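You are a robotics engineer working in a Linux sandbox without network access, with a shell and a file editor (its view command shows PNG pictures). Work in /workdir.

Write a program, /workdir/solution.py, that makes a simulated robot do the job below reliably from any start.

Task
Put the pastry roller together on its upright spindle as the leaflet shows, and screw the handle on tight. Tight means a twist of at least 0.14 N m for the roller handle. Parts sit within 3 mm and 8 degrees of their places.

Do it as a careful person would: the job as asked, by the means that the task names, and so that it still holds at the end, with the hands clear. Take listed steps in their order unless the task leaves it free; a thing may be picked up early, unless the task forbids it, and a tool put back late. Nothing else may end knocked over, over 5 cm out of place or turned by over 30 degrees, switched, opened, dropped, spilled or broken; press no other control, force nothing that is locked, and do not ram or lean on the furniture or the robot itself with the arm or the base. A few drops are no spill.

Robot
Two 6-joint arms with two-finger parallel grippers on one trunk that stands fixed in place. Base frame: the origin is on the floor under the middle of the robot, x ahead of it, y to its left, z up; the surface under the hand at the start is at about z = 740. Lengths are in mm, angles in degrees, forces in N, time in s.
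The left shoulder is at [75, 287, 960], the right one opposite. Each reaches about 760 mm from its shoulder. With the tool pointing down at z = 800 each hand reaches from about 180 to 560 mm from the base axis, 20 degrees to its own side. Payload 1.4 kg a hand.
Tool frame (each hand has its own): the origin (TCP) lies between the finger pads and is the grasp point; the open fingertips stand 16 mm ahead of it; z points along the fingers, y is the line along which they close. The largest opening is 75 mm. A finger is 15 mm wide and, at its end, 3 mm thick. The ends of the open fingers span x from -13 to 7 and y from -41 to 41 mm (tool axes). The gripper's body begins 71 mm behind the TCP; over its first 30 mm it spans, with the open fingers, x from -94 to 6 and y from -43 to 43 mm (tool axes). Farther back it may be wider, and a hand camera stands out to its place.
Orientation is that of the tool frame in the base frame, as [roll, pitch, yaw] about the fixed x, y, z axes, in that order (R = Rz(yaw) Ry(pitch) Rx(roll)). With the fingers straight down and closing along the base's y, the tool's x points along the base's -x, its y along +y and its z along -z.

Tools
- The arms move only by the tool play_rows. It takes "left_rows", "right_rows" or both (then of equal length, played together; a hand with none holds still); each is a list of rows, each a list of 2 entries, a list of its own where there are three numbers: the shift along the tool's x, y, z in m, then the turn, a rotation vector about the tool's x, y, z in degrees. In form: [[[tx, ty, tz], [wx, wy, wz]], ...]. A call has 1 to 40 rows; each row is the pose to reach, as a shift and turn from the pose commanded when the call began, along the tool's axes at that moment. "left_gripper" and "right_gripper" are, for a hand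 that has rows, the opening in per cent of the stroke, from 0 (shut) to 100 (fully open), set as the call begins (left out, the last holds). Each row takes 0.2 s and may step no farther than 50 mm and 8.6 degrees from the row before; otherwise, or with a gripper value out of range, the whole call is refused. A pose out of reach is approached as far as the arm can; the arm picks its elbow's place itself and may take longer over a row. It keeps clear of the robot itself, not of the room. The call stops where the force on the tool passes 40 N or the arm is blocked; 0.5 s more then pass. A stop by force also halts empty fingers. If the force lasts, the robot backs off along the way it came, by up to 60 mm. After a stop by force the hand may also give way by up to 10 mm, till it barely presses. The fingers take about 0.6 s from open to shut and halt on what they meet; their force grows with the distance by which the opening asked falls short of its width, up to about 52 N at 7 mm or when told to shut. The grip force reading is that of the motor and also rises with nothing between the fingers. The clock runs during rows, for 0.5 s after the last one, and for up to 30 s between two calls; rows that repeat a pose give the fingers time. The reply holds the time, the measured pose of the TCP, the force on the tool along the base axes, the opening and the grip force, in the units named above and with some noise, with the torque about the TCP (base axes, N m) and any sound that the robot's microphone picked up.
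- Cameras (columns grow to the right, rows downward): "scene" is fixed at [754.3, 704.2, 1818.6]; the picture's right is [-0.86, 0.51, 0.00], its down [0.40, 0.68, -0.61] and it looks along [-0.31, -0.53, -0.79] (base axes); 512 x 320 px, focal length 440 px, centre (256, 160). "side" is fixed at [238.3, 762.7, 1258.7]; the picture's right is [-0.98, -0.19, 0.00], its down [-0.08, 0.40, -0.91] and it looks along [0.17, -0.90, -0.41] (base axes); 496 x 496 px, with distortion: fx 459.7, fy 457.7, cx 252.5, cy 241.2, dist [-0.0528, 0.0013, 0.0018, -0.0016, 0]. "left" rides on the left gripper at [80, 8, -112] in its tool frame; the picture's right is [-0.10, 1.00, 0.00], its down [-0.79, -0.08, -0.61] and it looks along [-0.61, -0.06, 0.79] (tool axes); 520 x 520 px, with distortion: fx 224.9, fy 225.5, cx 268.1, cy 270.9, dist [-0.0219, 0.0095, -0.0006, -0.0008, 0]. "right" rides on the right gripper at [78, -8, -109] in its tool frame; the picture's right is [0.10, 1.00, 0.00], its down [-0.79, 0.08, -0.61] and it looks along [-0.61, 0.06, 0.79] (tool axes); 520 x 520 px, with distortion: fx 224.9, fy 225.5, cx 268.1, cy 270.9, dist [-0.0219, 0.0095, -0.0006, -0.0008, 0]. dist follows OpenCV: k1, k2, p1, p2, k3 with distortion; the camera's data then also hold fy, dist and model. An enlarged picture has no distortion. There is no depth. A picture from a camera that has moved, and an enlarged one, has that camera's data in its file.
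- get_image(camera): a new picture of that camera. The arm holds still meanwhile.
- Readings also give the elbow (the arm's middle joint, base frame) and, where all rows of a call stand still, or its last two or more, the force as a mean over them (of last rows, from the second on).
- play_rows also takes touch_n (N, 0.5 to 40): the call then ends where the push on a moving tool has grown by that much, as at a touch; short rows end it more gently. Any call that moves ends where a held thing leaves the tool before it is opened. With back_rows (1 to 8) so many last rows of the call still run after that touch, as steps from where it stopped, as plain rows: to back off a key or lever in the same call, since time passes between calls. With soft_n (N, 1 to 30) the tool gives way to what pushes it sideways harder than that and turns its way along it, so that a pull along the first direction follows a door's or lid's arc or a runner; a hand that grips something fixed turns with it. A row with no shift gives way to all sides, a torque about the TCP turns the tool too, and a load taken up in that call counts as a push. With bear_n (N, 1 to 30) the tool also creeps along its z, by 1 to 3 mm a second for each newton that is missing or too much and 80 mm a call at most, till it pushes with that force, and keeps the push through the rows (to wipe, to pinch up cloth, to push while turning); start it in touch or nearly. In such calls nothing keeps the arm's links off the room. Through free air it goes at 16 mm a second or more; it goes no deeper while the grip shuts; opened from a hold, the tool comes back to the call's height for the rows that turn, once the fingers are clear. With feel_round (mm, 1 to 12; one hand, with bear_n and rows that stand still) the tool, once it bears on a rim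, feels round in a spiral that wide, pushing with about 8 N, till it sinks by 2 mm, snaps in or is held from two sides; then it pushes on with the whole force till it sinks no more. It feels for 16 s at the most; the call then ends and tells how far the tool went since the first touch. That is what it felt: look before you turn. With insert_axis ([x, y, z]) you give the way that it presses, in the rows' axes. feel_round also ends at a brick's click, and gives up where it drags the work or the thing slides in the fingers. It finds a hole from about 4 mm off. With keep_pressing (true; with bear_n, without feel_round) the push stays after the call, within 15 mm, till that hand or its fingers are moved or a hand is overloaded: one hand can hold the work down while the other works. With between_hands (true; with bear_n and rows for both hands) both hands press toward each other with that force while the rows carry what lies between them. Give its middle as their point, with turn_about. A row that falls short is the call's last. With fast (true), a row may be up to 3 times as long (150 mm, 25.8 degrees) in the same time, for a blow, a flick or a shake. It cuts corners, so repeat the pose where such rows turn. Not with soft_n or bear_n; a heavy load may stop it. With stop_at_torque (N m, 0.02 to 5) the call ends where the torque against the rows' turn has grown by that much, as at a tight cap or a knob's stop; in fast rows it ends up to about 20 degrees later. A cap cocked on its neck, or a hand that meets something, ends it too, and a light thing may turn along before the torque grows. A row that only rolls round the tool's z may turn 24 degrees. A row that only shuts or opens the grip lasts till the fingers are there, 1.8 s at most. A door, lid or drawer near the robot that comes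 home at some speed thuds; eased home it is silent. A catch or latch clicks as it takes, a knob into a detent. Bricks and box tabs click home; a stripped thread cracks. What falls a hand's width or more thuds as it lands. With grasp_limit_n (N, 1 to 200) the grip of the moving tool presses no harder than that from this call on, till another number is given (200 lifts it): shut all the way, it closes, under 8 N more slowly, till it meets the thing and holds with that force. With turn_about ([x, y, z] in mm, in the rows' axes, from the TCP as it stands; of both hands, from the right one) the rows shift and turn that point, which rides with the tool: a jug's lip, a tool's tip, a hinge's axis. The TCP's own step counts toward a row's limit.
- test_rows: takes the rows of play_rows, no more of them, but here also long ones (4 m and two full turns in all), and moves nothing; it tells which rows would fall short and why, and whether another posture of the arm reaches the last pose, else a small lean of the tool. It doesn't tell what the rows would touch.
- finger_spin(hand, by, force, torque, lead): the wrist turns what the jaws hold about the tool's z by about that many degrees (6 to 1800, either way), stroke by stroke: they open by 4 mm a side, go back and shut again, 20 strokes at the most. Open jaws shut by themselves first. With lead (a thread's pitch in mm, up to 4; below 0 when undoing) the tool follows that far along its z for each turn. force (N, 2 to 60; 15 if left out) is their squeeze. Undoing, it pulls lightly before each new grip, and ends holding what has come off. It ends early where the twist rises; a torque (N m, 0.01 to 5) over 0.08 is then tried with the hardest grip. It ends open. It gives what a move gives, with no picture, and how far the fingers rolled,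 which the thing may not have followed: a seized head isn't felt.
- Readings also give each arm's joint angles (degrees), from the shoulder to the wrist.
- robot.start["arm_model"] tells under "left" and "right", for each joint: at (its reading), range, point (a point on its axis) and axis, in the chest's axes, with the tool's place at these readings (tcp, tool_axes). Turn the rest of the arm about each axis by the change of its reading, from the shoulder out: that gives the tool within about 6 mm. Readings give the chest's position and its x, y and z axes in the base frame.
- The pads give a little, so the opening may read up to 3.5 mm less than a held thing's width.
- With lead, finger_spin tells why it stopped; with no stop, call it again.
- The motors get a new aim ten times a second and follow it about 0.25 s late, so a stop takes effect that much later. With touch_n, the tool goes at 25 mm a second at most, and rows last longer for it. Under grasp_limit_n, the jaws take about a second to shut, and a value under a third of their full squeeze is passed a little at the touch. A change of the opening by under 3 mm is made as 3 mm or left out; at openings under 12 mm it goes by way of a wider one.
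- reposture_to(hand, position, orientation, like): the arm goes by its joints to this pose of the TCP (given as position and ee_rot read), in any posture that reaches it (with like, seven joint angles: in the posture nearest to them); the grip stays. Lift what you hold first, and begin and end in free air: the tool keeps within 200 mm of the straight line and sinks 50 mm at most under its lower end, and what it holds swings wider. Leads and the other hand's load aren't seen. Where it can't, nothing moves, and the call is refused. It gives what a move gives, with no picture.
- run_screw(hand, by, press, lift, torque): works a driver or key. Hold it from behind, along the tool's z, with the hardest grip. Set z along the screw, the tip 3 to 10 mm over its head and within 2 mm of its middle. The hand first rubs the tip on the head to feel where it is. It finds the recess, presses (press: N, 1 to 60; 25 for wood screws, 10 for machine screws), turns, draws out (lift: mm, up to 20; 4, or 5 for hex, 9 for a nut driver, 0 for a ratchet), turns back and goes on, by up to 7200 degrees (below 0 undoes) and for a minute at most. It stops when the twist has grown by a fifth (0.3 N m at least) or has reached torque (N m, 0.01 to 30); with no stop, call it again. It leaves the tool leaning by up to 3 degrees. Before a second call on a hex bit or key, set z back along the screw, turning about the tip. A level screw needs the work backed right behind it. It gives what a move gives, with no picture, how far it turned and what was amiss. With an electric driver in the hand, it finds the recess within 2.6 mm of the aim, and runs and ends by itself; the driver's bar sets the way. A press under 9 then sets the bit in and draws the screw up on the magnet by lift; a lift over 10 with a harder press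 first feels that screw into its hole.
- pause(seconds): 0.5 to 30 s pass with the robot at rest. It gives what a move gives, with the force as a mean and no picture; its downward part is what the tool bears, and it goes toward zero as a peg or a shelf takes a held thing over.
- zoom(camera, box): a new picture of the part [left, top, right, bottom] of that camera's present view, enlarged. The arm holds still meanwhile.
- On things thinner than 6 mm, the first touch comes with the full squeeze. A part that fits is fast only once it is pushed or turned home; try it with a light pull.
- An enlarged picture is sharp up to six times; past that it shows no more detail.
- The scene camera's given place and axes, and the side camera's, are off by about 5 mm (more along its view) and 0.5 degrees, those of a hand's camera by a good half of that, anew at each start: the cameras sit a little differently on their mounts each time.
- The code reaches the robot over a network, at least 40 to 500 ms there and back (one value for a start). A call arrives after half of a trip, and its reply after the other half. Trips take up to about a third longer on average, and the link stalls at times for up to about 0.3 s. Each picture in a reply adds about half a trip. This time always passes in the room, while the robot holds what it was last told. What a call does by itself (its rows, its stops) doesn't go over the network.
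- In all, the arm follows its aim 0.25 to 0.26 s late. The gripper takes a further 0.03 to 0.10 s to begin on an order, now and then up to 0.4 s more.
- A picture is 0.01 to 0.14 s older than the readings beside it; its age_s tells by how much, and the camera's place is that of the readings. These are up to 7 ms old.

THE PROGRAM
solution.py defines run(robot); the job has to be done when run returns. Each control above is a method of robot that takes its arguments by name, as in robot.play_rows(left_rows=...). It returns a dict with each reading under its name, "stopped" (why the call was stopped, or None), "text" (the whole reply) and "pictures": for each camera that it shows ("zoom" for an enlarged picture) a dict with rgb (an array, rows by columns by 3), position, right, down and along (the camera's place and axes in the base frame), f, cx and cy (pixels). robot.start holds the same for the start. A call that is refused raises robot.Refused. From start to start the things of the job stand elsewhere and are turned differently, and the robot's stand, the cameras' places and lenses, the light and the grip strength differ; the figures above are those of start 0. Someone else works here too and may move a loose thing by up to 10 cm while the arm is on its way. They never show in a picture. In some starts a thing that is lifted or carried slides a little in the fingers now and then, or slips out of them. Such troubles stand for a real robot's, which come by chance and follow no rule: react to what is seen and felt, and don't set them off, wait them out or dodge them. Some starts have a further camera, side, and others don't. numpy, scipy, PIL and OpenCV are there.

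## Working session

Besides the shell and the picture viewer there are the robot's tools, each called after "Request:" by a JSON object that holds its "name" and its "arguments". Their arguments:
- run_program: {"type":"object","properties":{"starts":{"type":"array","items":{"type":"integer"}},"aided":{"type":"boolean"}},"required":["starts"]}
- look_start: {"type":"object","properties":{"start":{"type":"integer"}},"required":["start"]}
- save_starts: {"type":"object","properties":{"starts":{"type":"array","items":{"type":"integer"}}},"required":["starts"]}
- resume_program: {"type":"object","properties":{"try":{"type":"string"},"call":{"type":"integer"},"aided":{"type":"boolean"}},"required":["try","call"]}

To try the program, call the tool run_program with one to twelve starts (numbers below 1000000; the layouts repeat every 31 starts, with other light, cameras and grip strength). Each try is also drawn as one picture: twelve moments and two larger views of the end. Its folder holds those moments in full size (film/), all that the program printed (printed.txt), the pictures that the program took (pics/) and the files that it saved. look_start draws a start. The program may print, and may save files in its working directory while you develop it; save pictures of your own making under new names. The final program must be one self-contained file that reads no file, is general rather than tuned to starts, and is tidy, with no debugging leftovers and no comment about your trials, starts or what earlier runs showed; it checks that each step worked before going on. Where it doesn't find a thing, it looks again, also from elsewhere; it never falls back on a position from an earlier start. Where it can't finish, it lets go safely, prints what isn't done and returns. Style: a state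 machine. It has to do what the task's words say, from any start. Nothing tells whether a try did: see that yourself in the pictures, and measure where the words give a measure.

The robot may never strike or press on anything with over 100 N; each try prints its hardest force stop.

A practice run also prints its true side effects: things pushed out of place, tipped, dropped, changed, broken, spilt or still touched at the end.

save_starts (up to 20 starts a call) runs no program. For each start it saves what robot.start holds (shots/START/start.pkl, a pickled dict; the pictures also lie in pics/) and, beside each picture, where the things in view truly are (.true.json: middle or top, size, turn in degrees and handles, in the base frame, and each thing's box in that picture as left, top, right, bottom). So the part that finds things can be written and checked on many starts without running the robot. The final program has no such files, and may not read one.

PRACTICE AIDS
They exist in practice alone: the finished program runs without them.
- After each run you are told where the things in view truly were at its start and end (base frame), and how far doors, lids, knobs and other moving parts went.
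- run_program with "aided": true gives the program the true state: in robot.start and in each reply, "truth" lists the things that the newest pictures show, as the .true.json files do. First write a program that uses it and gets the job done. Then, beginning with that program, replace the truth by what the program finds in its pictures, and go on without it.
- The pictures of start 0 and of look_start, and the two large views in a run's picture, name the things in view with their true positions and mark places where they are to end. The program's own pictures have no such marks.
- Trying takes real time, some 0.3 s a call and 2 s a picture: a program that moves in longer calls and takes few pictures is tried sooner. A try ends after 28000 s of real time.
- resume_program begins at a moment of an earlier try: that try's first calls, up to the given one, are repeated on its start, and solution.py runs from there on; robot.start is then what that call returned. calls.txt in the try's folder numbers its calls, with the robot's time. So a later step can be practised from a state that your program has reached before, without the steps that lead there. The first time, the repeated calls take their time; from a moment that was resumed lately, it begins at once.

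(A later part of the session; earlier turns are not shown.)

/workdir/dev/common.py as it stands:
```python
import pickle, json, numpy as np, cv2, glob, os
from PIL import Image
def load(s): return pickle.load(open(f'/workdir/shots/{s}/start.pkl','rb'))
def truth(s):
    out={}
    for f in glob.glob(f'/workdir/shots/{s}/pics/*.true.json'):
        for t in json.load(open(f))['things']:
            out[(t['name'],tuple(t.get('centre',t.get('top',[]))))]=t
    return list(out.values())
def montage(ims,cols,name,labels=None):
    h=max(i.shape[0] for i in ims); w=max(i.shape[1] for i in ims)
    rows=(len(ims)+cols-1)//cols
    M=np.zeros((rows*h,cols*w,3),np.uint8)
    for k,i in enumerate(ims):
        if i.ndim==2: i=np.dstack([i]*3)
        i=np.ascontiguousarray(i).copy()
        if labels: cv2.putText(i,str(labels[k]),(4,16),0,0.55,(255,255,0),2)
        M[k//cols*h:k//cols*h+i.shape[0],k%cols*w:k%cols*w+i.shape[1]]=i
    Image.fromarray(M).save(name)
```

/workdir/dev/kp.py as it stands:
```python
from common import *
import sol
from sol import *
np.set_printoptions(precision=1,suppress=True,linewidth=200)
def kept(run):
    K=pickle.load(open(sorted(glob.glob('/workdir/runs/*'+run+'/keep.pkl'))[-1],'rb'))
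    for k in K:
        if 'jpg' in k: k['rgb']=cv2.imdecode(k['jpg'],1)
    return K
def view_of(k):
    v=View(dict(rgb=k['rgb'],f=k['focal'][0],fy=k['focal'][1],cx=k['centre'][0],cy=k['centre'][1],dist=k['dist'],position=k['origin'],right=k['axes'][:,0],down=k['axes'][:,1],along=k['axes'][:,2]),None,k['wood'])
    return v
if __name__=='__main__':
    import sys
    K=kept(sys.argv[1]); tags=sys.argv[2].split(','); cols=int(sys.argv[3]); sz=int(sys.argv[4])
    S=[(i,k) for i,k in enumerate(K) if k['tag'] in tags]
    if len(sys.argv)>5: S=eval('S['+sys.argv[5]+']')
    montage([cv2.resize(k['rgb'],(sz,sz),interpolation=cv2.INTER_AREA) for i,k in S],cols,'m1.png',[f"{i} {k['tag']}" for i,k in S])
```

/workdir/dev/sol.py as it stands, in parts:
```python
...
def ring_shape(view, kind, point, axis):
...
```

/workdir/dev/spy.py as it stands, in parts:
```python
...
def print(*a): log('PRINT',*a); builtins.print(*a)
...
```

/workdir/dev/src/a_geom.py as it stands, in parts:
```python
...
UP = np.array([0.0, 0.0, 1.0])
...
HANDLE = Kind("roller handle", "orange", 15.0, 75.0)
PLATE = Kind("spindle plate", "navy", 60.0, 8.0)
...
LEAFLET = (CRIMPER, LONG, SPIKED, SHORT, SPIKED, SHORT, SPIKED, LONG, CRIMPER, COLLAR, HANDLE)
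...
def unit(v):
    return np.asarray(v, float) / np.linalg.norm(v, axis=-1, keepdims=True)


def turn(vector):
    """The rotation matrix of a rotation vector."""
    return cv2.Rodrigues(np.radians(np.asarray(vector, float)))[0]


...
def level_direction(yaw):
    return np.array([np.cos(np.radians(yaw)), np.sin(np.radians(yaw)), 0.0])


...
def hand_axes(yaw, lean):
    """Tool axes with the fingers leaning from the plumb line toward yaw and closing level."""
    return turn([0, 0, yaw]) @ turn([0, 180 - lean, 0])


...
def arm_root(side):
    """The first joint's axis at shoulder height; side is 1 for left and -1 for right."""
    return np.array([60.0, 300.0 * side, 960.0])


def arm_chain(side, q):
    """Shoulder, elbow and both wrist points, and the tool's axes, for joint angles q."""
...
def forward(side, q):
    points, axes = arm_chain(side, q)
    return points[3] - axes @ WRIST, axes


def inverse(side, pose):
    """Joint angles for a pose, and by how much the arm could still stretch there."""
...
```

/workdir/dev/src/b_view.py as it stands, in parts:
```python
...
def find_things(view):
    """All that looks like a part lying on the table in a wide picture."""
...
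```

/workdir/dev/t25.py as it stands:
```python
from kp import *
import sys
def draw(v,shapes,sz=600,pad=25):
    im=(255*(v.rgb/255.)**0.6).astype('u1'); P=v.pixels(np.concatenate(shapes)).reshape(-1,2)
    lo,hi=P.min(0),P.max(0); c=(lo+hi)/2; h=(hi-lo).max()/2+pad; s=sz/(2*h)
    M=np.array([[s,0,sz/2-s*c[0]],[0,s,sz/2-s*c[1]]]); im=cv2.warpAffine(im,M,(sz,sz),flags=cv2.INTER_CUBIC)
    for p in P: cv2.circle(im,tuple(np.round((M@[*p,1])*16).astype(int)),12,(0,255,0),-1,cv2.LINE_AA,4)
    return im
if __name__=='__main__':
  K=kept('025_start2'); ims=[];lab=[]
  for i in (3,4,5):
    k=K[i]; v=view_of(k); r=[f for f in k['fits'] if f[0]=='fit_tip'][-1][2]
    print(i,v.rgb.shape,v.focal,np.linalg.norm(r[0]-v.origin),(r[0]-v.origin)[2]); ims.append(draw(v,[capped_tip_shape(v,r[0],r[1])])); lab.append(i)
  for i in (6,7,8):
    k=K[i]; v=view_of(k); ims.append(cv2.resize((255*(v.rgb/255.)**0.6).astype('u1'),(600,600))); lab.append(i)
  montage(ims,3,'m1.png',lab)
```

View /workdir/dev/m1.png

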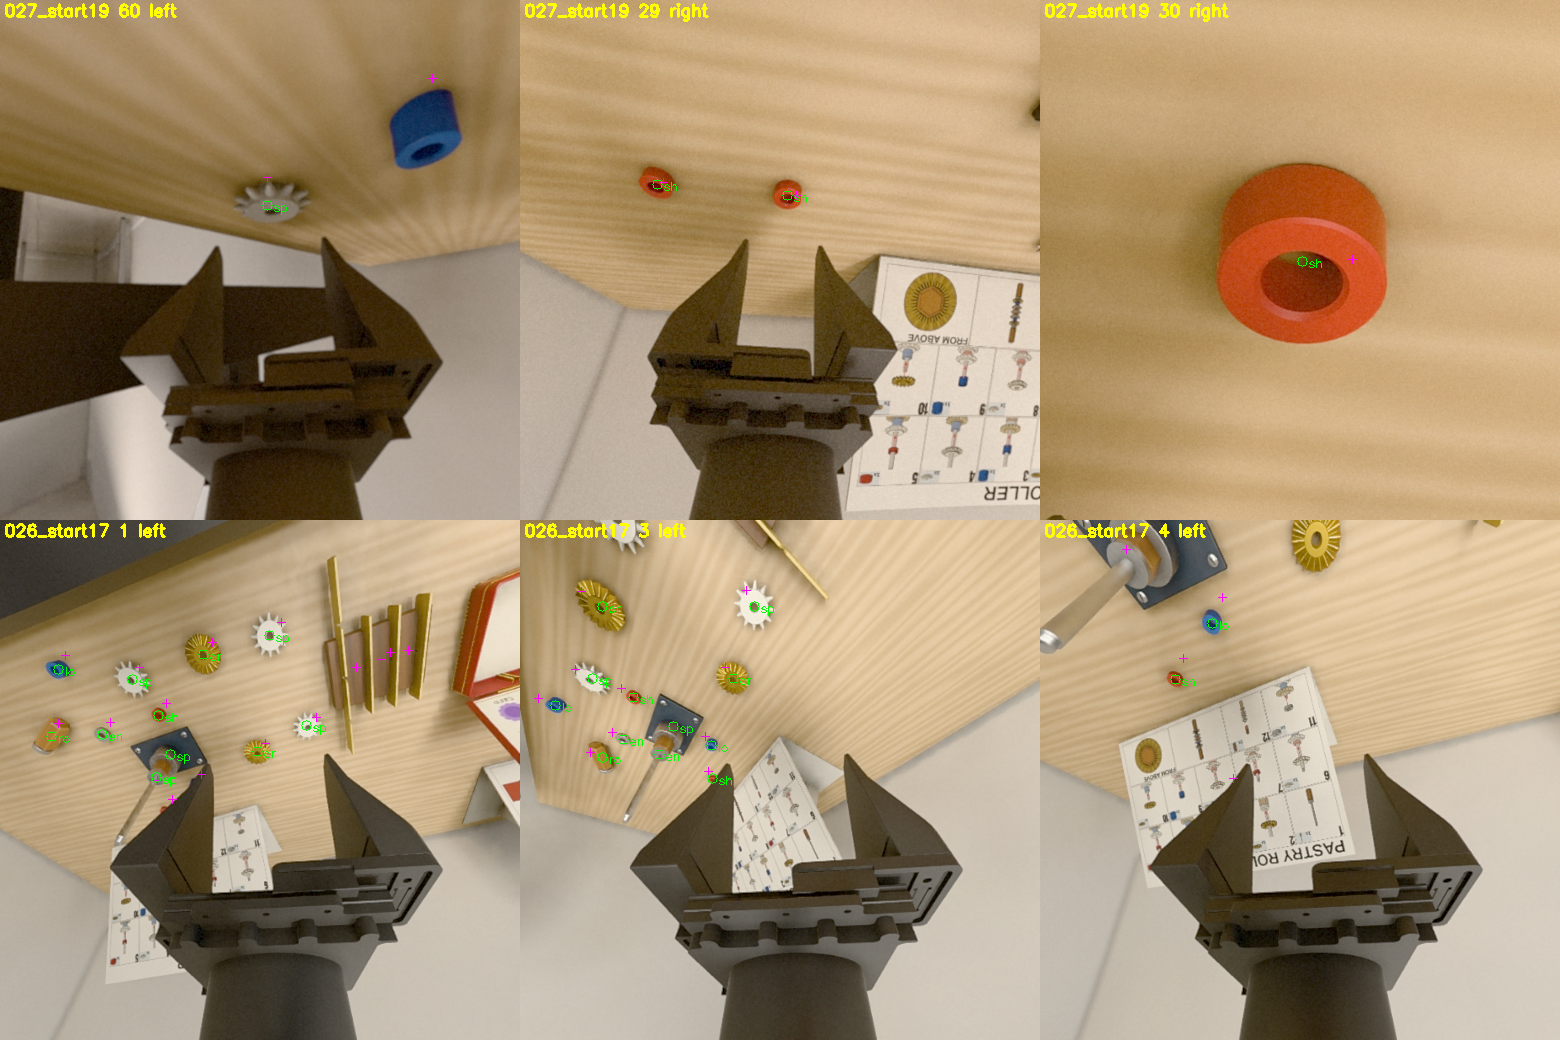

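```bash
cd /workdir/dev; grep 'fit_part #30 ' ../runs/027_start19/log.txt | head -2; cat > t30.py <<'E'
from kp import *
import sys
D={}
for run in ['027_start5','027_start11','027_start19','027_start29','020_start2','026_start17','026_start0','017_start0']:
    K=kept(run); obs={'left':[],'right':[]}
    for i,k in enumerate(K):
        if not k['name'] or not k['truth']: continue
        side=1 if k['name']=='left' else -1; q=inverse(side,k['read'])[0]; v=view_of(k)
        cam=((k['given'][0]-k['read'][0])@k['read'][1], k['read'][1].T@k['given'][1])
        T=[(t['name'],np.array(t['centre'],float)) for t in k['truth']]
        if k['focal'][0]<300:
            for t in find_things(v):
                if t.kind in(HANDLE,PLATE): continue
                c=[p for n,p in T if n==t.kind.name and p[2]<755]
                if not c: continue
                ray=unit((t.point-v.origin)@v.axes); d=[np.linalg.norm(unit((p-v.origin)@v.axes)-ray) for p in c]; o=np.argsort(d)
                if d[o[0]]<0.15 and (len(o)<2 or d[o[1]]>1.8*d[o[0]]): obs[k['name']].append(dict(i=i,tag=k['tag'],q=q,cam=cam,ray=ray,dist=None,P=c[o[0]],kind=t.kind.name))
        elif 'fits' in k:
            F=[f for f in k['fits'] if f[0]=='fit_part']
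            if not F: continue
            f=max(F,key=lambda f:f[2][2]); c=[p for n,p in T if n==f[1][0]]
            if f[2][2]<0.55 or not c: continue
            c=min(c,key=lambda p:np.linalg.norm(p-f[2][0])); l=(f[2][0]-v.origin)@v.axes
            if np.linalg.norm(c-f[2][0])<40: obs[k['name']].append(dict(i=i,tag=k['tag'],q=q,cam=cam,ray=unit(l),dist=np.linalg.norm(l),P=c,kind=f[1][0]))
    for n,o in obs.items(): D[run,n]=o; print(run,n,len(o),sum(x['dist'] is not None for x in o))
pickle.dump(D,open('obs.pkl','wb'))
E
python t30.py
```

```text
    fit_part #30 moved [ 2.1  0.2 -2.7] axis [ 0.4  0.7 57.3] s 0.72
027_start5 left 75 24
027_start5 right 67 22
027_start11 left 76 25
027_start11 right 78 25
027_start19 left 57 0
027_start19 right 91 28
027_start29 left 69 19
027_start29 right 75 14
020_start2 left 44 0
020_start2 right 60 0
026_start17 left 35 0
026_start17 right 40 0
026_start0 left 34 0
026_start0 right 37 0
017_start0 left 37 0
017_start0 right 37 0
```

```bash
cd /workdir/dev; grep -B12 -m1 'does not show where' ../runs/027_start19/log.txt | cut -c1-110 | uniq; cat > t31.py <<'E'
from kp import *
D=pickle.load(open('obs.pkl','rb'))
def torques(side,q):
    pts,axes=arm_chain(side,q); root=arm_root(side); out=level_direction(-side*q[0]); r=(pts-root)@out
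    hand=pts[3]+axes@[15,0,90]; h=(hand-root)@out
    t4=0.9*(h-r[2])+0.4*(r[3]-r[2]); t3=t4+1.7*(r[2]-r[1])+0.4*(r[2]-r[1]); t2=t3+3.2*(r[1]-r[0])
    ax5=turn([0,0,-side*q[0]])@turn([0,q[1]+q[2]+q[3],0])@[-side,0,0]
    t5=np.cross(hand-pts[3],-UP)@ax5*0.9
    return np.array([0,t2,t3,t4,t5,0])/100
NAMES=dict(j1=(0,1),j23=(1,3),w=(3,6),shift=(6,9),mt=(9,12),mr=(12,15),sag=(15,19),base=(19,21))
SP=np.array([2,2,2,4,4,4,7,7,7,4,4,4,.5,.5,.5,.3,.3,1,1,1,1])
def campose(side,o,x):
    q=o['q']+x[:6]; q[1:5]+=x[15:19]*torques(side,o['q'])[1:5]
    p,a=forward(side,q); B=turn([x[19],x[20],0]); r=arm_root(side)
    return r+B@(p+a@(o['cam'][0]+x[9:12])-r)+x[6:9], B@a@turn(x[12:15])@o['cam'][1]
def res(side,obs,x):
    out=[];cache={}
    for o in obs:
        if o['i'] not in cache: cache[o['i']]=campose(side,o,x)
        org,ax=cache[o['i']]; l=(o['P']-org)@ax; d=np.linalg.norm(l)
        e=(l-o['ray']*d); w=1/max(1,d/200)
        out.append(np.r_[e*w,0 if o['dist'] is None else (d-o['dist'])*0.4])
    return np.array(out)
def fit(side,obs,use):
    idx=np.concatenate([np.arange(*NAMES[u]) for u in use])
    def f(y):
        x=np.zeros(21); x[idx]=y; return np.r_[res(side,obs,x).ravel(),0.7*y/SP[idx]]
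    y=least_squares(f,np.zeros(len(idx)),loss='soft_l1',ftol=1e-4).x; x=np.zeros(21); x[idx]=y
    return x,np.linalg.norm(res(side,obs,x),axis=1)
if __name__=='__main__':
  np.set_printoptions(precision=1)
  for (run,n),obs in D.items():
    if not run.startswith('027'): continue
    side=1 if n=='left' else -1; print(run,n)
    for use in (('w','shift','mt'),('j1','j23','w','mt'),('j1','j23','w','mt','mr','shift'),('j1','j23','w','mt','mr','sag')):
        x,r=fit(side,obs,use); print(f'   {np.median(r):.2f} {np.percentile(r,90):.1f} {r.max():.0f}',*[f'{u}{np.round(x[slice(*NAMES[u])],2 if u=="sag" else 1).tolist()}' for u in use])
E
python t31.py
```

```text
    fit_part #30 moved [ 2.1  0.2 -2.7] axis [ 0.4  0.7 57.3] s 0.72
take call 91 t 203
    settle 1 [-1.3  0.3 -1.4]
    nudge 4 2.2
    fit_part #31 moved [11.9  1.8 -3.1] axis [ 5.2  0.4 57.1] s 0.18
    fit_part #31 moved [ 1.4 10.3  8. ] axis [ 0.7 -0.1 57.3] s 0.24
PRINT Setback: the short spacer does not show where it was seen.
027_start5 left
   1.50 3.6 6 w[3.7, 1.5, 3.7] shift[15.5, 2.0, -7.5] mt[-1.2, -4.0, -3.3]
   2.41 5.5 7 j1[-0.7] j23[1.1, -1.6] w[3.3, 1.7, 3.6] mt[1.8, -2.7, 5.2]
   1.44 3.2 5 j1[0.5] j23[0.5, -0.9] w[4.4, 1.4, 4.1] mt[0.0, -3.1, -4.0] mr[-0.3, -0.1, 0.1] shift[17.2, 4.9, -7.9]
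   1.78 3.6 5 j1[-0.8] j23[3.1, -4.6] w[4.1, 1.6, 3.4] mt[-3.4, -4.1, 5.5] mr[-0.0, -1.0, 0.1] sag[-0.16, 0.5, 0.67, 10.65]
027_start5 right
   1.31 2.9 19 w[-0.1, -2.0, 0.6] shift[1.8, -7.3, -2.7] mt[-0.7, 1.8, -3.3]
   1.19 3.1 19 j1[-0.9] j23[0.4, -0.3] w[0.1, -1.9, 0.0] mt[-0.4, 3.4, -4.1]
   1.15 2.5 19 j1[-0.6] j23[0.5, -0.7] w[0.1, -2.0, 0.3] mt[-1.9, 3.8, -5.1] mr[-0.1, 0.3, -0.1] shift[-0.3, -4.2, -2.7]
   0.97 2.6 19 j1[-0.8] j23[-1.2, 0.1] w[-0.3, -1.8, 0.2] mt[-1.9, 1.8, -0.1] mr[-0.3, 0.3, -0.0] sag[0.06, 0.11, 0.41, 1.39]
027_start11 left
   1.33 2.9 4 w[5.4, -0.7, -1.4] shift[24.6, 3.0, -12.1] mt[-1.4, -3.4, -8.3]
   2.66 6.3 10 j1[-1.2] j23[1.4, -2.1] w[5.0, -0.6, -1.9] mt[-2.5, 1.5, 6.4]
   1.36 2.6 4 j1[0.2] j23[0.2, -0.7] w[6.0, -0.8, -1.2] mt[-1.4, -2.5, -10.3] mr[-0.1, -0.0, 0.1] shift[24.7, 3.6, -15.4]
   1.73 5.7 10 j1[-0.7] j23[3.9, -5.6] w[5.0, 0.0, -1.9] mt[-5.4, 6.8, 5.7] mr[1.2, -0.2, -0.2] sag[-0.2, 0.52, 1.64, 6.72]
027_start11 right
   1.24 3.2 15 w[1.7, 0.6, 2.2] shift[8.0, -0.0, -4.4] mt[6.6, -0.2, -6.7]
   1.61 4.2 16 j1[-0.5] j23[1.0, -1.2] w[1.6, 0.8, 1.9] mt[8.1, 0.9, -3.7]
   1.28 3.1 15 j1[0.3] j23[0.5, -0.2] w[1.8, 0.6, 2.3] mt[6.3, -0.5, -7.8] mr[0.2, 0.0, 0.0] shift[9.3, -1.4, -2.8]
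   1.55 4.2 16 j1[-0.4] j23[1.9, -1.9] w[1.3, 0.8, 2.0] mt[6.9, -0.7, -5.8] mr[-0.1, 0.2, 0.0] sag[-0.07, 0.12, 0.32, -0.28]
027_start19 left
   0.74 1.4 2 w[1.5, 0.6, 1.4] shift[12.2, 0.1, -7.4] mt[-0.9, -3.4, -7.3]
   0.94 1.6 4 j1[-0.4] j23[1.4, 0.4] w[-0.3, 0.8, 1.4] mt[-2.8, -1.2, -11.5]
   0.58 0.9 2 j1[0.1] j23[0.7, 0.9] w[0.3, 1.1, 1.6] mt[1.3, 0.7, -5.9] mr[0.5, -0.5, -0.0] shift[8.9, -2.3, 1.5]
   0.64 1.4 2 j1[-0.1] j23[3.0, -0.5] w[0.2, 1.2, 1.4] mt[-0.2, 2.1, -9.4] mr[0.7, -0.5, -0.1] sag[-0.09, -0.04, -0.01, 0.71]
027_start19 right
   1.04 2.8 19 w[1.2, -1.6, -1.3] shift[9.7, -0.7, -12.7] mt[1.1, 2.1, -16.2]
   1.68 4.8 18 j1[-0.7] j23[-0.3, 0.5] w[0.1, -1.4, -1.9] mt[1.8, 4.4, -1.7]
   0.94 2.0 18 j1[-0.7] j23[-0.5, 0.7] w[1.2, -1.8, -1.8] mt[4.6, 6.4, -7.9] mr[0.3, -0.7, -0.2] shift[10.7, 0.6, -5.1]
   1.38 4.8 17 j1[-0.6] j23[0.7, -1.2] w[0.9, -1.4, -1.7] mt[3.1, 2.7, -1.2] mr[-0.2, -0.7, -0.1] sag[-0.05, 0.15, 0.39, 4.0]
027_start29 left
   1.17 2.0 3 w[-1.3, 0.5, -0.7] shift[-3.5, -0.2, -1.3] mt[3.2, -4.0, 1.5]
   1.05 2.3 4 j1[0.3] j23[0.0, 0.5] w[-1.6, 0.4, -0.5] mt[3.1, -3.3, 0.0]
   1.01 1.9 4 j1[0.0] j23[0.3, 0.1] w[-1.3, 0.4, -0.6] mt[5.6, -4.8, 3.0] mr[-0.3, -0.4, 0.1] shift[-1.8, -0.6, 2.8]
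   1.03 1.8 4 j1[0.1] j23[-0.9, 0.3] w[-1.4, 0.4, -0.6] mt[4.8, -6.0, 2.3] mr[-0.3, -0.3, 0.2] sag[0.05, 0.08, -0.12, -0.27]
027_start29 right
   1.09 2.7 3 w[0.7, 1.2, -3.4] shift[4.8, 1.7, -4.3] mt[2.7, 4.2, 0.1]
   1.21 2.7 6 j1[-0.0] j23[0.9, -0.6] w[0.4, 1.3, -3.5] mt[2.8, 3.9, 2.2]
   0.95 2.5 4 j1[0.2] j23[0.5, 0.2] w[0.4, 1.3, -3.1] mt[2.7, 2.6, 0.2] mr[-0.0, 0.1, -0.1] shift[5.6, 1.7, -0.3]
   0.89 2.2 4 j1[0.1] j23[2.3, -2.2] w[0.3, 1.2, -3.3] mt[1.5, 2.6, -1.1] mr[0.0, -0.0, -0.1] sag[-0.08, 0.26, -0.02, 1.82]
```

```bash
cd /workdir/dev; cat > t32.py <<'E'
from t31 import *
import t31
B=t31.campose
def A(side,o,x):
    p,a=forward(side,o['q']+np.r_[x[:3],0,0,0]); a=forward(side,o['q']+x[:6])[1]
    return p+a@(o['cam'][0]+x[9:12])+x[6:9], a@turn(x[12:15])@o['cam'][1]
for (run,n),obs in D.items():
    side=1 if n=='left' else -1; out=[]
    for M,use in ((A,('w','shift','mt')),(A,('j1','j23','w','shift','mt','mr')),(B,('w','shift','mt')),(B,('j1','j23','w','shift','mt','mr'))):
        t31.campose=M; x,r=fit(side,obs,use); out.append(f'{np.median(r):.2f}/{np.percentile(r,90):.1f}')
    q0=np.mean([o['q'] for o in obs],axis=0)
    from scipy.optimize import minimize
    print(run,n,*out,'J',x[:6],'sh',x[6:9],'mt',x[9:12])
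E
python t32.py
```

```text
027_start5 left 2.57/3.7 1.98/3.1 1.50/3.6 1.44/3.2 J [ 0.5  0.5 -0.9  4.4  1.4  4.1] sh [17.2  4.9 -7.9] mt [ 0.  -3.1 -4. ]
027_start5 right 1.36/3.0 1.22/2.6 1.31/2.9 1.15/2.5 J [-0.6  0.5 -0.7  0.1 -2.   0.3] sh [-0.3 -4.2 -2.7] mt [-1.9  3.8 -5.1]
027_start11 left 2.54/5.2 1.82/3.4 1.33/2.9 1.36/2.6 J [ 0.2  0.2 -0.7  6.  -0.8 -1.2] sh [ 24.7   3.6 -15.4] mt [ -1.4  -2.5 -10.3]
027_start11 right 1.62/3.6 1.40/3.4 1.24/3.2 1.28/3.1 J [ 0.3  0.5 -0.2  1.8  0.6  2.3] sh [ 9.3 -1.4 -2.8] mt [ 6.3 -0.5 -7.8]
027_start19 left 0.98/1.5 0.56/0.9 0.74/1.4 0.58/0.9 J [0.1 0.7 0.9 0.3 1.1 1.6] sh [ 8.9 -2.3  1.5] mt [ 1.3  0.7 -5.9]
027_start19 right 1.50/3.0 1.03/2.2 1.04/2.8 0.94/2.0 J [-0.7 -0.5  0.7  1.2 -1.8 -1.8] sh [10.7  0.6 -5.1] mt [ 4.6  6.4 -7.9]
027_start29 left 0.87/2.3 1.00/2.0 1.17/2.0 1.01/1.9 J [ 0.   0.3  0.1 -1.3  0.4 -0.6] sh [-1.8 -0.6  2.8] mt [ 5.6 -4.8  3. ]
027_start29 right 1.13/2.5 1.02/2.4 1.09/2.7 0.95/2.5 J [ 0.2  0.5  0.2  0.4  1.3 -3.1] sh [ 5.6  1.7 -0.3] mt [2.7 2.6 0.2]
020_start2 left 0.68/1.7 0.70/1.3 0.83/1.8 0.74/1.4 J [-0.5  0.6  0.3 -1.4 -0.4  1. ] sh [-0.3 -2.5  3.7] mt [-0.   0.3 -8.4]
020_start2 right 1.20/2.7 0.85/2.0 1.10/2.6 0.86/2.0 J [-0.4  1.1 -0.5 -1.1 -0.   0.3] sh [-2.6  1.   2.5] mt [-1.   0.5 -3.2]
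026_start17 left 1.29/2.7 0.63/1.8 0.83/1.5 0.45/1.1 J [ 0.3  1.4  0.6  3.8  0.5 -0.2] sh [25.6 -4.7 -1.3] mt [ 4.5 -0.7 -9.4]
026_start17 right 0.63/1.1 0.48/1.2 0.95/1.3 0.52/1.1 J [-0.6  0.5  0.3 -3.  -1.5  2. ] sh [-9.  -1.1 -4.9] mt [  0.5  -0.9 -14.8]
026_start0 left 0.85/1.4 0.53/1.0 0.81/1.5 0.60/0.8 J [-0.6  0.7 -0.  -0.6 -1.5  1.6] sh [ 4.4 -0.2  2. ] mt [ 8.6 -0.3 -7.3]
026_start0 right 1.05/1.7 0.55/1.0 0.97/1.6 0.42/1.1 J [-0.6 -0.3  0.9  0.3 -1.   1.8] sh [ 8.8  0.9 -5.4] mt [ 10.3   6.7 -18.5]
017_start0 left 0.95/1.8 0.82/1.2 0.88/1.9 0.75/1.2 J [-0.7  0.6 -0.  -0.5 -1.7  1.4] sh [4.6 0.9 1. ] mt [ 6.7  0.7 -7.8]
017_start0 right 0.93/1.6 0.50/1.1 1.01/1.6 0.46/1.1 J [-0.6 -0.4  0.8  0.3 -0.9  1.7] sh [ 8.3  1.1 -4.4] mt [ 10.4   6.3 -16.2]
```

```bash
cd /workdir/dev; cat > t33.py <<'E'
from t31 import *
import t31,re
MT={'5':([-0.7,1.4,1.9],[-2.4,1.8,0.8]),'11':([0.2,-0.1,2.9],[4.9,-0.1,-2.2]),'19':([-2.1,-0.3,3.8],[1.3,3.3,-1.6]),'29':([2.1,-2.5,4.4],[0.8,0.5,5.]),'17':([-1.1,1.7,-1.2],[-1.3,-0.5,-2.3]),'0':([3.2,3.3,-0.9],[6.2,3.8,-8.5])}
for (run,n),obs in D.items():
    s=run.split('start')[1]
    if s not in MT or run=='017_start0': continue
    side=1 if n=='left' else -1; mt=np.array(MT[s][side<0]); out=[]
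    for al in (0,0.5,0.8,1.0):
        def M(side,o,x):
            p0=forward(side,o['q']+np.r_[x[:3],0,0,0])[0]; p,a=forward(side,o['q']+x[:6]); p=p0+al*(p-p0)
            return p+a@(o['cam'][0]+mt+0.25*x[9:12])+3*x[6:9], a@turn(0.6*x[12:15])@o['cam'][1]
        t31.campose=M; x,r=fit(side,obs,('j1','j23','w','shift','mt','mr')); out.append(f'{np.median(r):.2f}/{np.percentile(r,90):.1f}')
    st=load(int(s)); q0=inverse(side,(np.array(st[n+'_position']),Rotation.from_euler('xyz',st[n+'_ee_rot'],degrees=True).as_matrix()))[0]
    q1=inverse(side,(np.array([400,100*side,800.]),hand_axes(0,0)))[0]
    print(run,n,*out,'J',x[:6],'sh',3*x[6:9],'at start',forward(side,q0+x[:6])[0]+3*x[6:9]-forward(side,q0)[0],'mid',forward(side,q1+x[:6])[0]+3*x[6:9]-forward(side,q1)[0])
E
python t33.py
```

```text
027_start5 left 1.99/3.1 1.47/3.0 1.35/3.1 1.42/3.3 J [ 0.6  0.5 -0.8  4.3  1.4  4.4] sh [17.2  4.9 -6.4] at start [ 4.9  9.7 -3.2] mid [ 4.5  8.5 -4.3]
027_start5 right 1.21/2.8 1.17/2.7 1.14/2.6 1.13/2.6 J [-0.6  0.5 -0.6  0.1 -2.   0.4] sh [-0.5 -4.1 -2.3] at start [ 3.  -1.9 -2.7] mid [ 0.6 -1.2 -2.8]
027_start11 left 1.85/3.9 1.59/2.9 1.47/2.7 1.42/2.7 J [ 0.3  0.3 -0.7  5.9 -0.7 -1. ] sh [ 24.4   3.7 -10.4] at start [ 5.5 16.1 -4.4] mid [ 3.8 10.9 -4.5]
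027_start11 right 1.36/3.4 1.33/3.3 1.30/3.2 1.30/3.1 J [ 0.3  0.5 -0.2  1.7  0.5  2.3] sh [ 9.3 -1.7 -1.9] at start [ 4.6 -4.2 -2.6] mid [ 2.5 -3.  -3.1]
027_start19 left 0.68/1.1 0.66/1.0 0.66/1.1 0.67/1.1 J [0.1 1.  0.5 0.5 1.  1.5] sh [ 9.9 -1.3  6.5] at start [6.7 0.1 1.5] mid [ 4.   3.2 -1.1]
027_start19 right 1.10/2.3 0.97/2.0 0.95/2.0 0.94/2.0 J [-0.7 -0.5  0.7  1.2 -1.7 -1.6] sh [10.5  0.8 -3.8] at start [ 2.4 -0.3 -3. ] mid [ 3.5 -3.6 -1.4]
027_start29 left 1.04/2.0 1.00/1.8 1.00/1.9 1.06/1.9 J [ 0.1  0.3  0.1 -1.4  0.5 -0.5] sh [-2.  -0.7  3.1] at start [ 3.7 -1.7  0.5] mid [ 2.2 -1.6 -0.3]
027_start29 right 1.03/2.3 0.99/2.4 0.97/2.5 0.98/2.5 J [ 0.3  0.5  0.2  0.3  1.3 -3. ] sh [5.6 1.7 2.2] at start [ 6.1 -3.4 -1.9] mid [ 2.9 -4.2 -1.9]
026_start17 left 0.72/1.9 0.68/1.7 0.59/1.6 0.59/1.5 J [ 0.3  1.5  0.7  3.4  0.7 -0.1] sh [24.6 -5.3  8.7] at start [ 9.5 -0.8  2.6] mid [ 4.2  6.  -0.5]
026_start17 right 0.55/1.3 0.58/1.4 0.61/1.4 0.64/1.4 J [-0.6  0.8 -0.  -2.9 -1.5  2. ] sh [-10.5  -2.8   4.4] at start [-1.3  8.6  0.2] mid [-0.9  3.4 -1.6]
026_start0 left 0.74/1.2 0.69/1.3 0.74/1.3 0.74/1.3 J [-0.5  1.  -0.2 -0.7 -1.3  1.8] sh [ 2.8 -0.3  9.2] at start [ 5.7 -5.7  6.1] mid [ 4.1 -2.6  3.6]
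026_start0 right 0.82/1.4 0.71/1.3 0.66/1.3 0.68/1.3 J [-0.6 -0.2  0.5  0.5 -0.8  1.9] sh [7.8 1.2 0.8] at start [4.3 0.6 0.7] mid [ 4.7 -0.6  1.5]
```

```bash
cd /workdir/dev; cat > t34.py <<'E'
from t31 import *
import t31,re
MT={'5':([-0.7,1.4,1.9],[-2.4,1.8,0.8]),'11':([0.2,-0.1,2.9],[4.9,-0.1,-2.2]),'19':([-2.1,-0.3,3.8],[1.3,3.3,-1.6]),'29':([2.1,-2.5,4.4],[0.8,0.5,5.]),'17':([-1.1,1.7,-1.2],[-1.3,-0.5,-2.3]),'0':([3.2,3.3,-0.9],[6.2,3.8,-8.5])}
X=[]
for (run,n),obs in D.items():
    s=run.split('start')[1]
    if s not in MT or run=='017_start0': continue
    side=1 if n=='left' else -1; mt=np.array(MT[s][side<0]); out=[]
    def M(side,o,x):
        p,a=forward(side,o['q']+x[:6])
        return p+a@(o['cam'][0]+mt+0.25*x[9:12])+3*x[6:9], a@turn(0.6*x[12:15])@o['cam'][1]
    t31.campose=M; x,r=fit(side,obs,('j1','j23','w','shift','mt','mr')); X.append((side,x))
    if run in('027_start5','027_start11'):
        R=res(side,obs,x); seen={}
        for o,e in zip(obs,R):
            if o['dist'] is None: continue
            ax=M(side,o,x)[1]; F=turn([0,0,-side*o['q'][0]]); e=(ax@(e[:3]+o['ray']*e[3]/0.4))@F
            seen.setdefault(o['tag'],[]).append(e)
        print(run,n,*[f"{t} {np.median(e,axis=0)}±{np.std(e,axis=0)}" for t,e in seen.items()])
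def errs(p):
    return np.array([(lambda q:(forward(s,q+x[:6])[0]+3*x[6:9]-forward(s,q)[0])*[1,s,1])(inverse(s,(p*[1,s,1],hand_axes(0,0)))[0]) for s,x in X])
b=least_squares(lambda p:(errs(p)-errs(p).mean(0)).ravel(),np.array([400,200,800.])).x
for p in (b,np.array([400,250,800.]),np.array([400,300,800.]),np.array([400,150,800.])): print(p,errs(p).mean(0),errs(p).std(0),inverse(1,(p,hand_axes(0,0)))[0])
print(np.mean([x[:6] for s,x in X],0),np.std([x[:6] for s,x in X],0))
E
python t34.py
```

```text
027_start5 left approach [-0.8  1.1  1.1]±[1.6 1.6 1.5] take [ 0.2 -0.4  2.9]±[0.9 1.2 1.3] align [-0.8 -0.9 -1.7]±[0.9 0.3 1.1] inspect [-1.  -0.3 -2.1]±[1.7 1.5 0.6]
027_start5 right approach [ 0.3 -1.4  0.3]±[0.7 0.4 0.5] take [0.  0.8 0.9]±[0.7 0.8 0.5] align [ 0.4  2.  -0.1]±[1.7 0.3 1. ] inspect [-0.3 -0.6 -1.6]±[0.4 0.8 0.5]
027_start11 left take [-0.6 -0.1  2.6]±[1.3 1.2 0.9] align [-0.5 -0.7 -2. ]±[1.4 0.5 0.6] inspect [ 0.7 -0.6 -2.1]±[1.1 0.8 0.6] approach [0.2 0.9 0.8]±[1.1 1.5 0.5]
027_start11 right approach [ 0.  -1.5  0.1]±[1.2 1.3 1.6] take [-0.2  0.1  0.5]±[0.8 0.9 1.5] align [-2.1  3.  -0.4]±[1.  0.3 1.7] inspect [-0.3  0.4 -1. ]±[0.6 0.2 0.5]
[494.1 258.6 813.2] [ 2.4  0.6 -1.7] [1.1 1.7 2. ] [ 4.9 54.5 63.  62.5 90.   4.9]
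[400. 250. 800.] [ 2.3  0.7 -0.9] [1.1 2.  2.3] [  7.4  35.6 100.3  44.1  90.    7.4]
[400. 300. 800.] [ 2.3 -0.1 -0.9] [1.1 2.  2.3] [ -0.   35.  101.3  43.7  90.   -0. ]
[400. 150. 800.] [ 2.7  2.2 -1.1] [1.3 3.4 2.2] [21.3 40.4 92.  47.6 90.  21.3]
[-0.1  0.5  0.   1.1 -0.2  0.7] [0.4 0.5 0.5 2.4 1.2 1.9]
```

```bash
cd /workdir; for s in 5 11; do echo == $s; sed -n '/choose.*roller handle/,$p' runs/027_start$s/log.txt | grep -E 'gaps|joint|STOP|END|engage' | sed -E 's/ +/ /g' | cut -c1-190; done; grep -A14 -m1 'fit_part #37' runs/027_start5/log.txt | cut -c1-120 | uniq
```

```text
== 5
 joint #75 [ 0.3 0.3 -0.3] gap 7.3 s 0.8 F [-0.6, -0.7, 4.0] [([502.0, 6.0, 992.0], -148.0, 1), ([502.0, 5.0, 853.0], -89.0, 1)]
engage call 288 t 679
 joint #76 [ 3.3 -0.7 -0.1] gap 7.1 s 0.77 F [-0.5, -1.2, -5.2] [([507.0, 3.0, 992.0], 115.0, 1), ([503.0, 4.0, 853.0], -89.0, 1)]
 joint #77 [-5.6 -3.5 3.1] gap 7.0 s 0.76 F [-5.4, -4.9, 0.4] [([501.0, 4.0, 992.0], 115.0, 0), ([501.0, 4.0, 853.0], -89.0, 0)]
 joint #78 [0.7 3.5 0.3] gap 6.9 s 0.76 F [-5.7, -0.7, -0.1] [([501.0, 4.0, 992.0], 115.0, 0), ([501.0, 4.0, 853.0], -89.0, 0)]
 gaps [25.8, 25.8, 25.8, 25.8] Tz [0.13, 0.12, 0.1, 0.11] grip 10.4 F [-4.9, -4.9, -0.8]
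 gaps [27.3, 27.3, 27.0, 26.1] Tz [0.13, 0.05, 0.1, 0.1] grip 10.6 F [-3.5, -6.0, -1.3]
 gaps [27.9, 27.9, 27.9, 27.6] Tz [0.09, 0.12, 0.11, 0.11] grip 10.8 F [-4.1, -5.9, -0.4]
 gaps [29.1, 29.1, 29.1, 29.1] Tz [0.13, 0.07, 0.09, 0.09] grip 12.6 F [-3.6, -4.0, -0.5]
 gaps [29.4, 29.4, 29.4, 29.4] Tz [0.14, 0.09, 0.09, 0.09] grip 10.9 F [-3.5, -5.6, -0.4]
 STOP 338 stopped in row 17 (right hand): the held thing left the tool; the commanded pose is now the measured one
 gaps [25.8, 25.8, 25.8, 25.8] Tz [0.01, 0.15, 0.15, 0.11] grip 11.1 F [-4.1, -5.8, -1.2]
 gaps [27.6, 27.6, 27.3, 27.3] Tz [0.1, 0.12, 0.12, 0.13] grip 8.8 F [-2.4, -6.5, -0.9]
 gaps [28.5, 28.5, 28.5, 28.5] Tz [0.11, 0.12, 0.05, 0.13] grip 13.2 F [-4.1, -6.4, -0.2]
 gaps [29.7, 29.7, 29.7, 29.7] Tz [0.11, 0.13, 0.16, 0.09] grip 6.7 F [-4.4, -5.4, 0.2]
 gaps [28.5, 28.5, 25.8, 25.8] Tz [0.13, 0.12, 0.12, 0.12] grip 10.1 F [-3.5, -6.1, 0.1]
 gaps [26.1, 25.8, 25.8, 25.8] Tz [0.13, 0.14, 0.11, 0.1] grip 9.4 F [-3.3, -5.7, 0.3]
 gaps [27.6, 27.3, 26.1, 26.1] Tz [0.13, 0.13, 0.13, 0.11] grip 11.4 F [-2.3, -6.5, 0.5]
 gaps [28.5, 25.8, 25.5, 27.3] Tz [0.19, 0.05, 0.32, 0.34] grip 14.7 F [-1.1, -6.6, -1.0]
 joint #79 [-7.7 -1.4 -1.9] gap 2.4 s 0.75 F [-3.0, -4.7, 1.1] [([501.0, 4.0, 987.0], -149.0, 0), ([501.0, 4.0, 853.0], -90.0, 0)]
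END 2876 s real 80 pics
== 11
 joint #83 [-0.1 0.1 0.5] gap 7.3 s 0.76 F [-1.3, -0.6, 4.5] [([452.0, -20.0, 992.0], -144.0, 0), ([452.0, -20.0, 853.0], -87.0, 0)]
engage call 315 t 770
 joint #84 [ 1.3 -0.1 0.3] gap 7.0 s 0.74 F [0.7, -0.1, -7.0] [([451.0, -21.0, 992.0], 109.0, 0), ([451.0, -20.0, 853.0], -87.0, 0)]
 joint #85 [-0.7 -2. -1.1] gap 6.9 s 0.73 F [1.4, 6.4, -0.4] [([451.0, -20.0, 992.0], 109.0, 0), ([451.0, -20.0, 853.0], -87.0, 0)]
 joint #86 [ 0.3 -0. -1.7] gap 7.1 s 0.8 F [-6.1, 0.3, -1.0] [([451.0, -20.0, 992.0], 109.0, 0), ([451.0, -20.0, 853.0], -87.0, 0)]
 gaps [25.8, 25.8, 25.8, 25.8] Tz [0.09, 0.1, 0.09, 0.07] grip 11.5 F [-1.7, -5.6, -1.8]
 gaps [25.8, 25.8, 25.8, 25.8] Tz [0.13, 0.08, 0.11, 0.08] grip 10.4 F [-1.5, -7.0, -0.9]
 gaps [25.8, 25.8, 25.8, 25.8] Tz [0.12, 0.08, 0.12, 0.06] grip 8.9 F [-0.8, -6.5, 0.1]
 gaps [25.8, 25.8, 25.8, 25.8] Tz [0.1, 0.1, 0.08, 0.09] grip 13.3 F [-0.4, -7.0, -0.2]
 gaps [25.8, 25.8, 25.8, 25.8] Tz [0.13, 0.12, 0.09, 0.12] grip 9.6 F [-1.2, -6.1, -0.6]
 gaps [25.8, 25.8, 25.8, 25.8] Tz [0.12, 0.13, 0.09, 0.08] grip 9.3 F [-1.3, -5.8, -1.1]
 gaps [25.8, 25.8, 25.8, 25.8] Tz [0.16, 0.09, 0.12, 0.09] grip 9.6 F [-0.7, -6.5, -0.5]
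 gaps [25.8, 25.8, 25.8, 25.8] Tz [0.13, 0.14, 0.12, 0.12] grip 10.1 F [-1.4, -5.5, 0.0]
 gaps [25.8, 25.8, 25.8, 25.8] Tz [0.08, 0.1, 0.11, 0.11] grip 9.4 F [-0.8, -5.6, 0.2]
 gaps [25.8, 25.8, 25.8, 25.8] Tz [0.09, 0.1, 0.14, 0.07] grip 9.5 F [-1.7, -5.3, -0.4]
 gaps [25.8, 25.8, 25.8, 25.8] Tz [0.1, 0.11, 0.11, 0.08] grip 8.9 F [-0.6, -6.3, -1.1]
 gaps [28.6, 25.8, 27.2, 28.8] Tz [0.08, 0.12, 0.28, 0.22] grip 9.6 F [-0.8, -5.4, 0.0]
 gaps [28.3, 25.8, 26.9, 28.8] Tz [0.07, 0.14, 0.37, 0.2] grip 10.5 F [0.3, -4.7, -0.3]
 joint #87 [-1.6 0.2 -7. ] gap 2.4 s 0.75 F [-1.2, -0.9, -0.9] [([452.0, -20.0, 987.0], -148.0, 0), ([452.0, -20.0, 853.0], -91.0, 0)]
END 3397 s real 88 pics
    fit_part #37 moved [-0.1  0.  -0.2] axis [ 2.4  0.8 57.2] s 0.55
    fit_part #37 moved [-1.9 -0.1 -0. ] axis [ 4.7  0.9 57.1] s 0.54
    fit_part #37 moved [17.8 -0.  -7.4] axis [-2.1  0.8 57.3] s 0.44
    fit_part #37 moved [14.5  0.  -0.1] axis [19.1  1.4 54. ] s 0.54
    fit_part #37 moved [-10.   -2.1  -0.6] axis [-14.5  -0.1  55.4] s 0.35
    fit_part #37 moved [  7.2   6.  -10.8] axis [23.2  0.2 52.4] s 0.44
    fit_part #37 moved [-0.3  2.2 -4.7] axis [-21.6   0.5  53.1] s 0.31
    fit_tip #37 moved [ 0.9  0.  -1. ] axis [ 0.  -0.1 57.3] s 0.59
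    ERR spiked left [-1.2 -0.7  0.3] miss [-1.4 -0.7  6.4] tilt [2.5 0.6]
    nudge 4 1.7
    settle 1 [ 0.2 -1.2 -8.3]
    fit_part #38 moved [ 0.8 -0.1 -0.1] axis [ 0.5 -0.6 57.3] s 0.53
    fit_part #38 moved [-2.2  1.7  3. ] axis [ 7.5 -2.2 56.8] s 0.42
```

```bash
cd /workdir/dev; cat > t35.py <<'E'
from t25 import *
ims=[];lab=[]
for a in sys.argv[1:]:
    run,idx=a.split(':'); K=kept(run)
    for i in map(int,idx.split(',')):
        k=K[i]; v=view_of(k); f=max([f for f in k['fits'] if f[0]=='fit_part'],key=lambda f:f[2][2]); r=f[2]
        kind=next(x for x in LEAFLET if x.name==f[1][0])
        ims.append(draw(v,[ring_shape(v,kind,r[0],r[1])[:,::2]],500,90)); lab.append(f'{i} {r[2]:.2f}')
montage(ims,3,'m1.png',lab)
E
python t35.py 027_start5:37,38,36 027_start29:30,50,28
```

```text
(no output)
```

View /workdir/dev/m1.png

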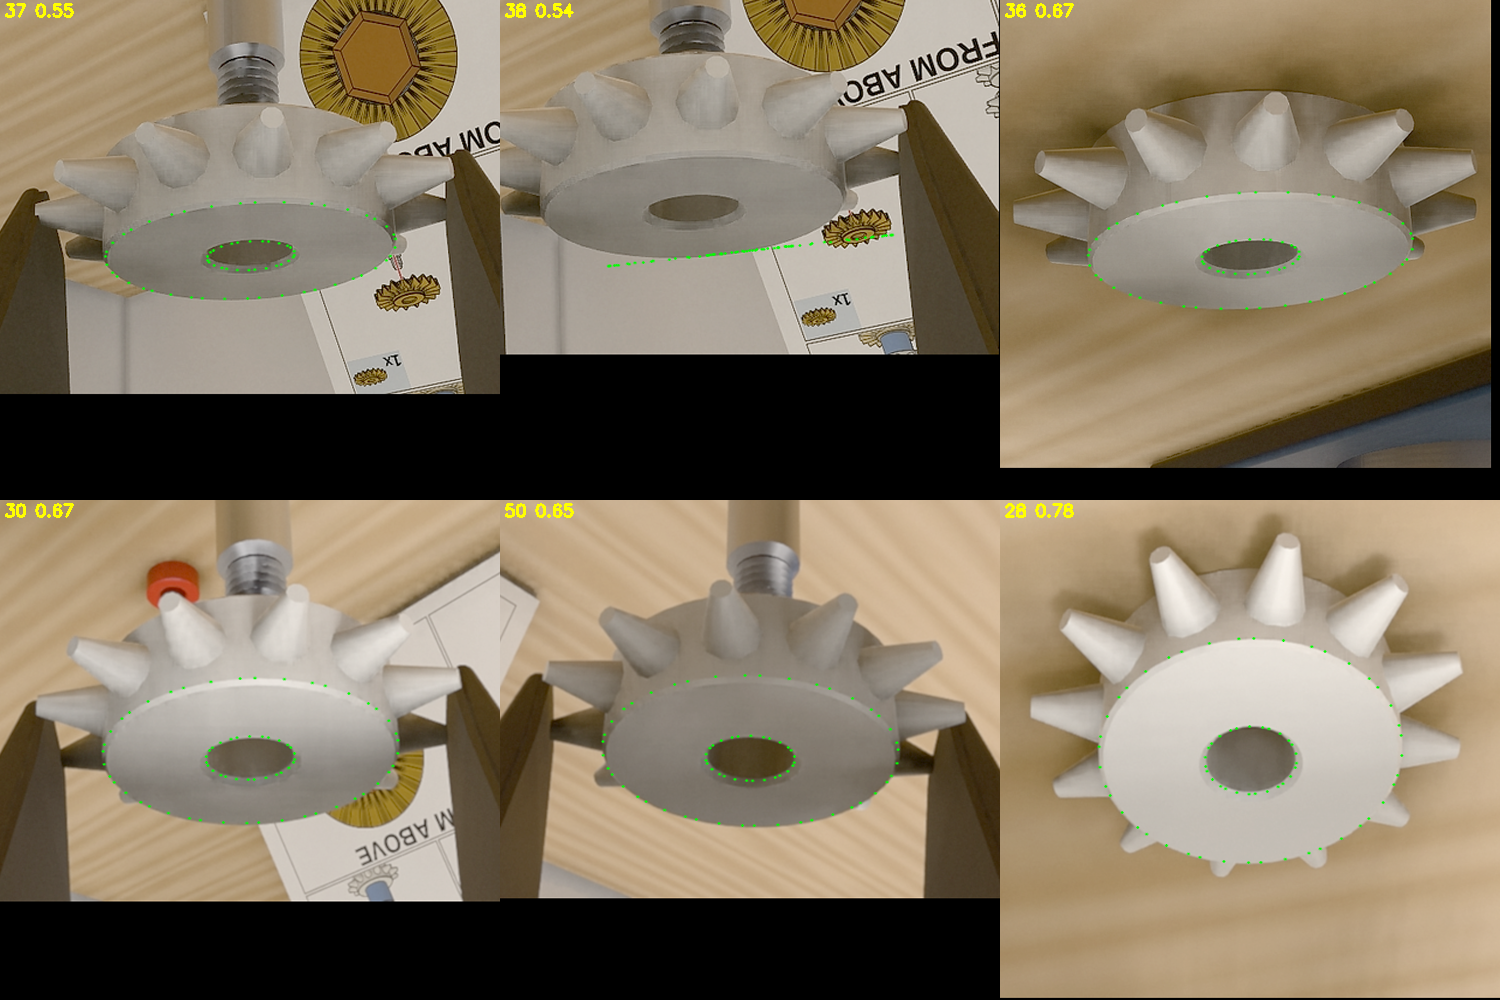

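```bash
cd /workdir; grep -l test_rows dev/*.py; grep -h -i -E 'short by|all rows|reach' runs/00*/printed.txt runs/01[0-3]*/printed.txt | cut -c1-330 | awk '{k=substr($0,1,18); if(!(k in s)){s[k]=1;print}}' | head -14; grep -h -B2 -A6 test_rows dev/p[4-9].py dev/q*.py | head -50
```

```text
dev/p2.py
dev/p7.py
every row is in reach
640 35 (array([17.19, 88.44, 13.76, 42.8 , 90.  ,  0.  ]), np.float64(-2.2369509928319076)) right hand would fall short: row 1 (row 1: the arm is stretched; short by 5.0 mm and 0.0 degrees; no clear posture reaches the last pose from here; it does with the tool turned by [5.0, -14.0, 0.0] degrees about the base axes)
660 40 (array([17.19, 89.51, 13.76, 36.73, 90.  , -0.  ]), np.float64(-3.089569710984165)) right hand would fall short: row 1 (row 1: the arm is stretched; short by 6.0 mm and 0.0 degrees; no clear posture reaches the last pose from here; it does with the tool turned by [5.0, -14.0, 0.0] degrees about the base axes)
680 45 (array([17.19, 90.76, 13.76, 30.48, 90.  , -0.  ]), np.float64(-5.061299758877567)) right hand would fall short: row 1 (row 1: the arm is stretched; short by 10.0 mm and 1.0 degrees; no clear posture reaches the last pose from here; it does with the tool turned by [9.0, -29.0, 0.0] degrees about the base axes)
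690 48 (array([17.19, 91.59, 13.76, 26.65, 90.  , -0.  ]), np.float64(-4.880923098964104)) right hand would fall short: row 1 (row 1: the arm is stretched; short by 9.0 mm and 1.0 degrees; no clear posture reaches the last pose from here; it does with the tool turned by [9.0, -29.0, 0.0] degrees about the base axes)
700 52 (array([17.19, 92.8 , 13.76, 21.44, 90.  ,  0.  ]), np.float64(-2.159671928894568)) every row is in reach
720 55 (array([17.19, 93.69, 13.76, 17.55, 90.  , -0.  ]), np.float64(-13.298004388986215)) right hand would fall short: row 1 (row 1: the arm is stretched; short by 24.0 mm and 2.0 degrees; no clear posture reaches the last pose from here; it does with the tool turned by [9.0, -29.0, 0.0] degrees about the base axes)
170 0 (array([ 17.19,  16.09, 149.02,  14.89,  90.  ,  -0.  ]), np.float64(319.4808459132886)) every row is in reach
200 0 (array([ 17.19,  20.45, 141.79,  17.75,  90.  ,  -0.  ]), np.float64(289.8342319978576)) every row is in reach
200 35 (array([ 17.19,   6.93, 176.22, -38.15,  90.  ,  -0.  ]), np.float64(436.6897501787873)) right hand would fall short: row 1 (row 1: the arm would meet the robot's body; short by 76.0 mm and 5.0 degrees; no clear posture reaches the last pose from here)
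250 35 (array([ 17.19,  13.19, 164.92, -33.11,  90.  ,  -0.  ]), np.float64(387.17927480868246)) right hand would fall short: row 1 (row 1: the arm would meet the robot's body; short by 19.0 mm and 1.0 degrees; no clear posture reaches the last pose from here; it does with the tool turned by [-5.0, 14.0, 0.0] degrees about the b
300 35 (array([ 17.19,  19.23, 153.3 , -27.53,  90.  ,  -0.  ]), np.float64(337.3962305367554)) every row is in reach
            ok=a.joints_for((P,R)) is not None; why='ik'
            if ok:
                t=robot.test_rows(right_rows=a.rows_to([(P+[0,0,200],R),(P,R)],a.aim))['text']; ok='every row is in reach' in t; why=t
                out.append((P,R,ok,t))
            if ok: hi=x
            elif why=='ik' and np.linalg.norm((P-arm_root(-1))[:2])>400: hi=x
            else: lo=x; w=why
          print(y,lean,dy,round(hi),w[:150].replace('\n',' '),file=f)
    pickle.dump(out,open('out.pkl','wb'))
```

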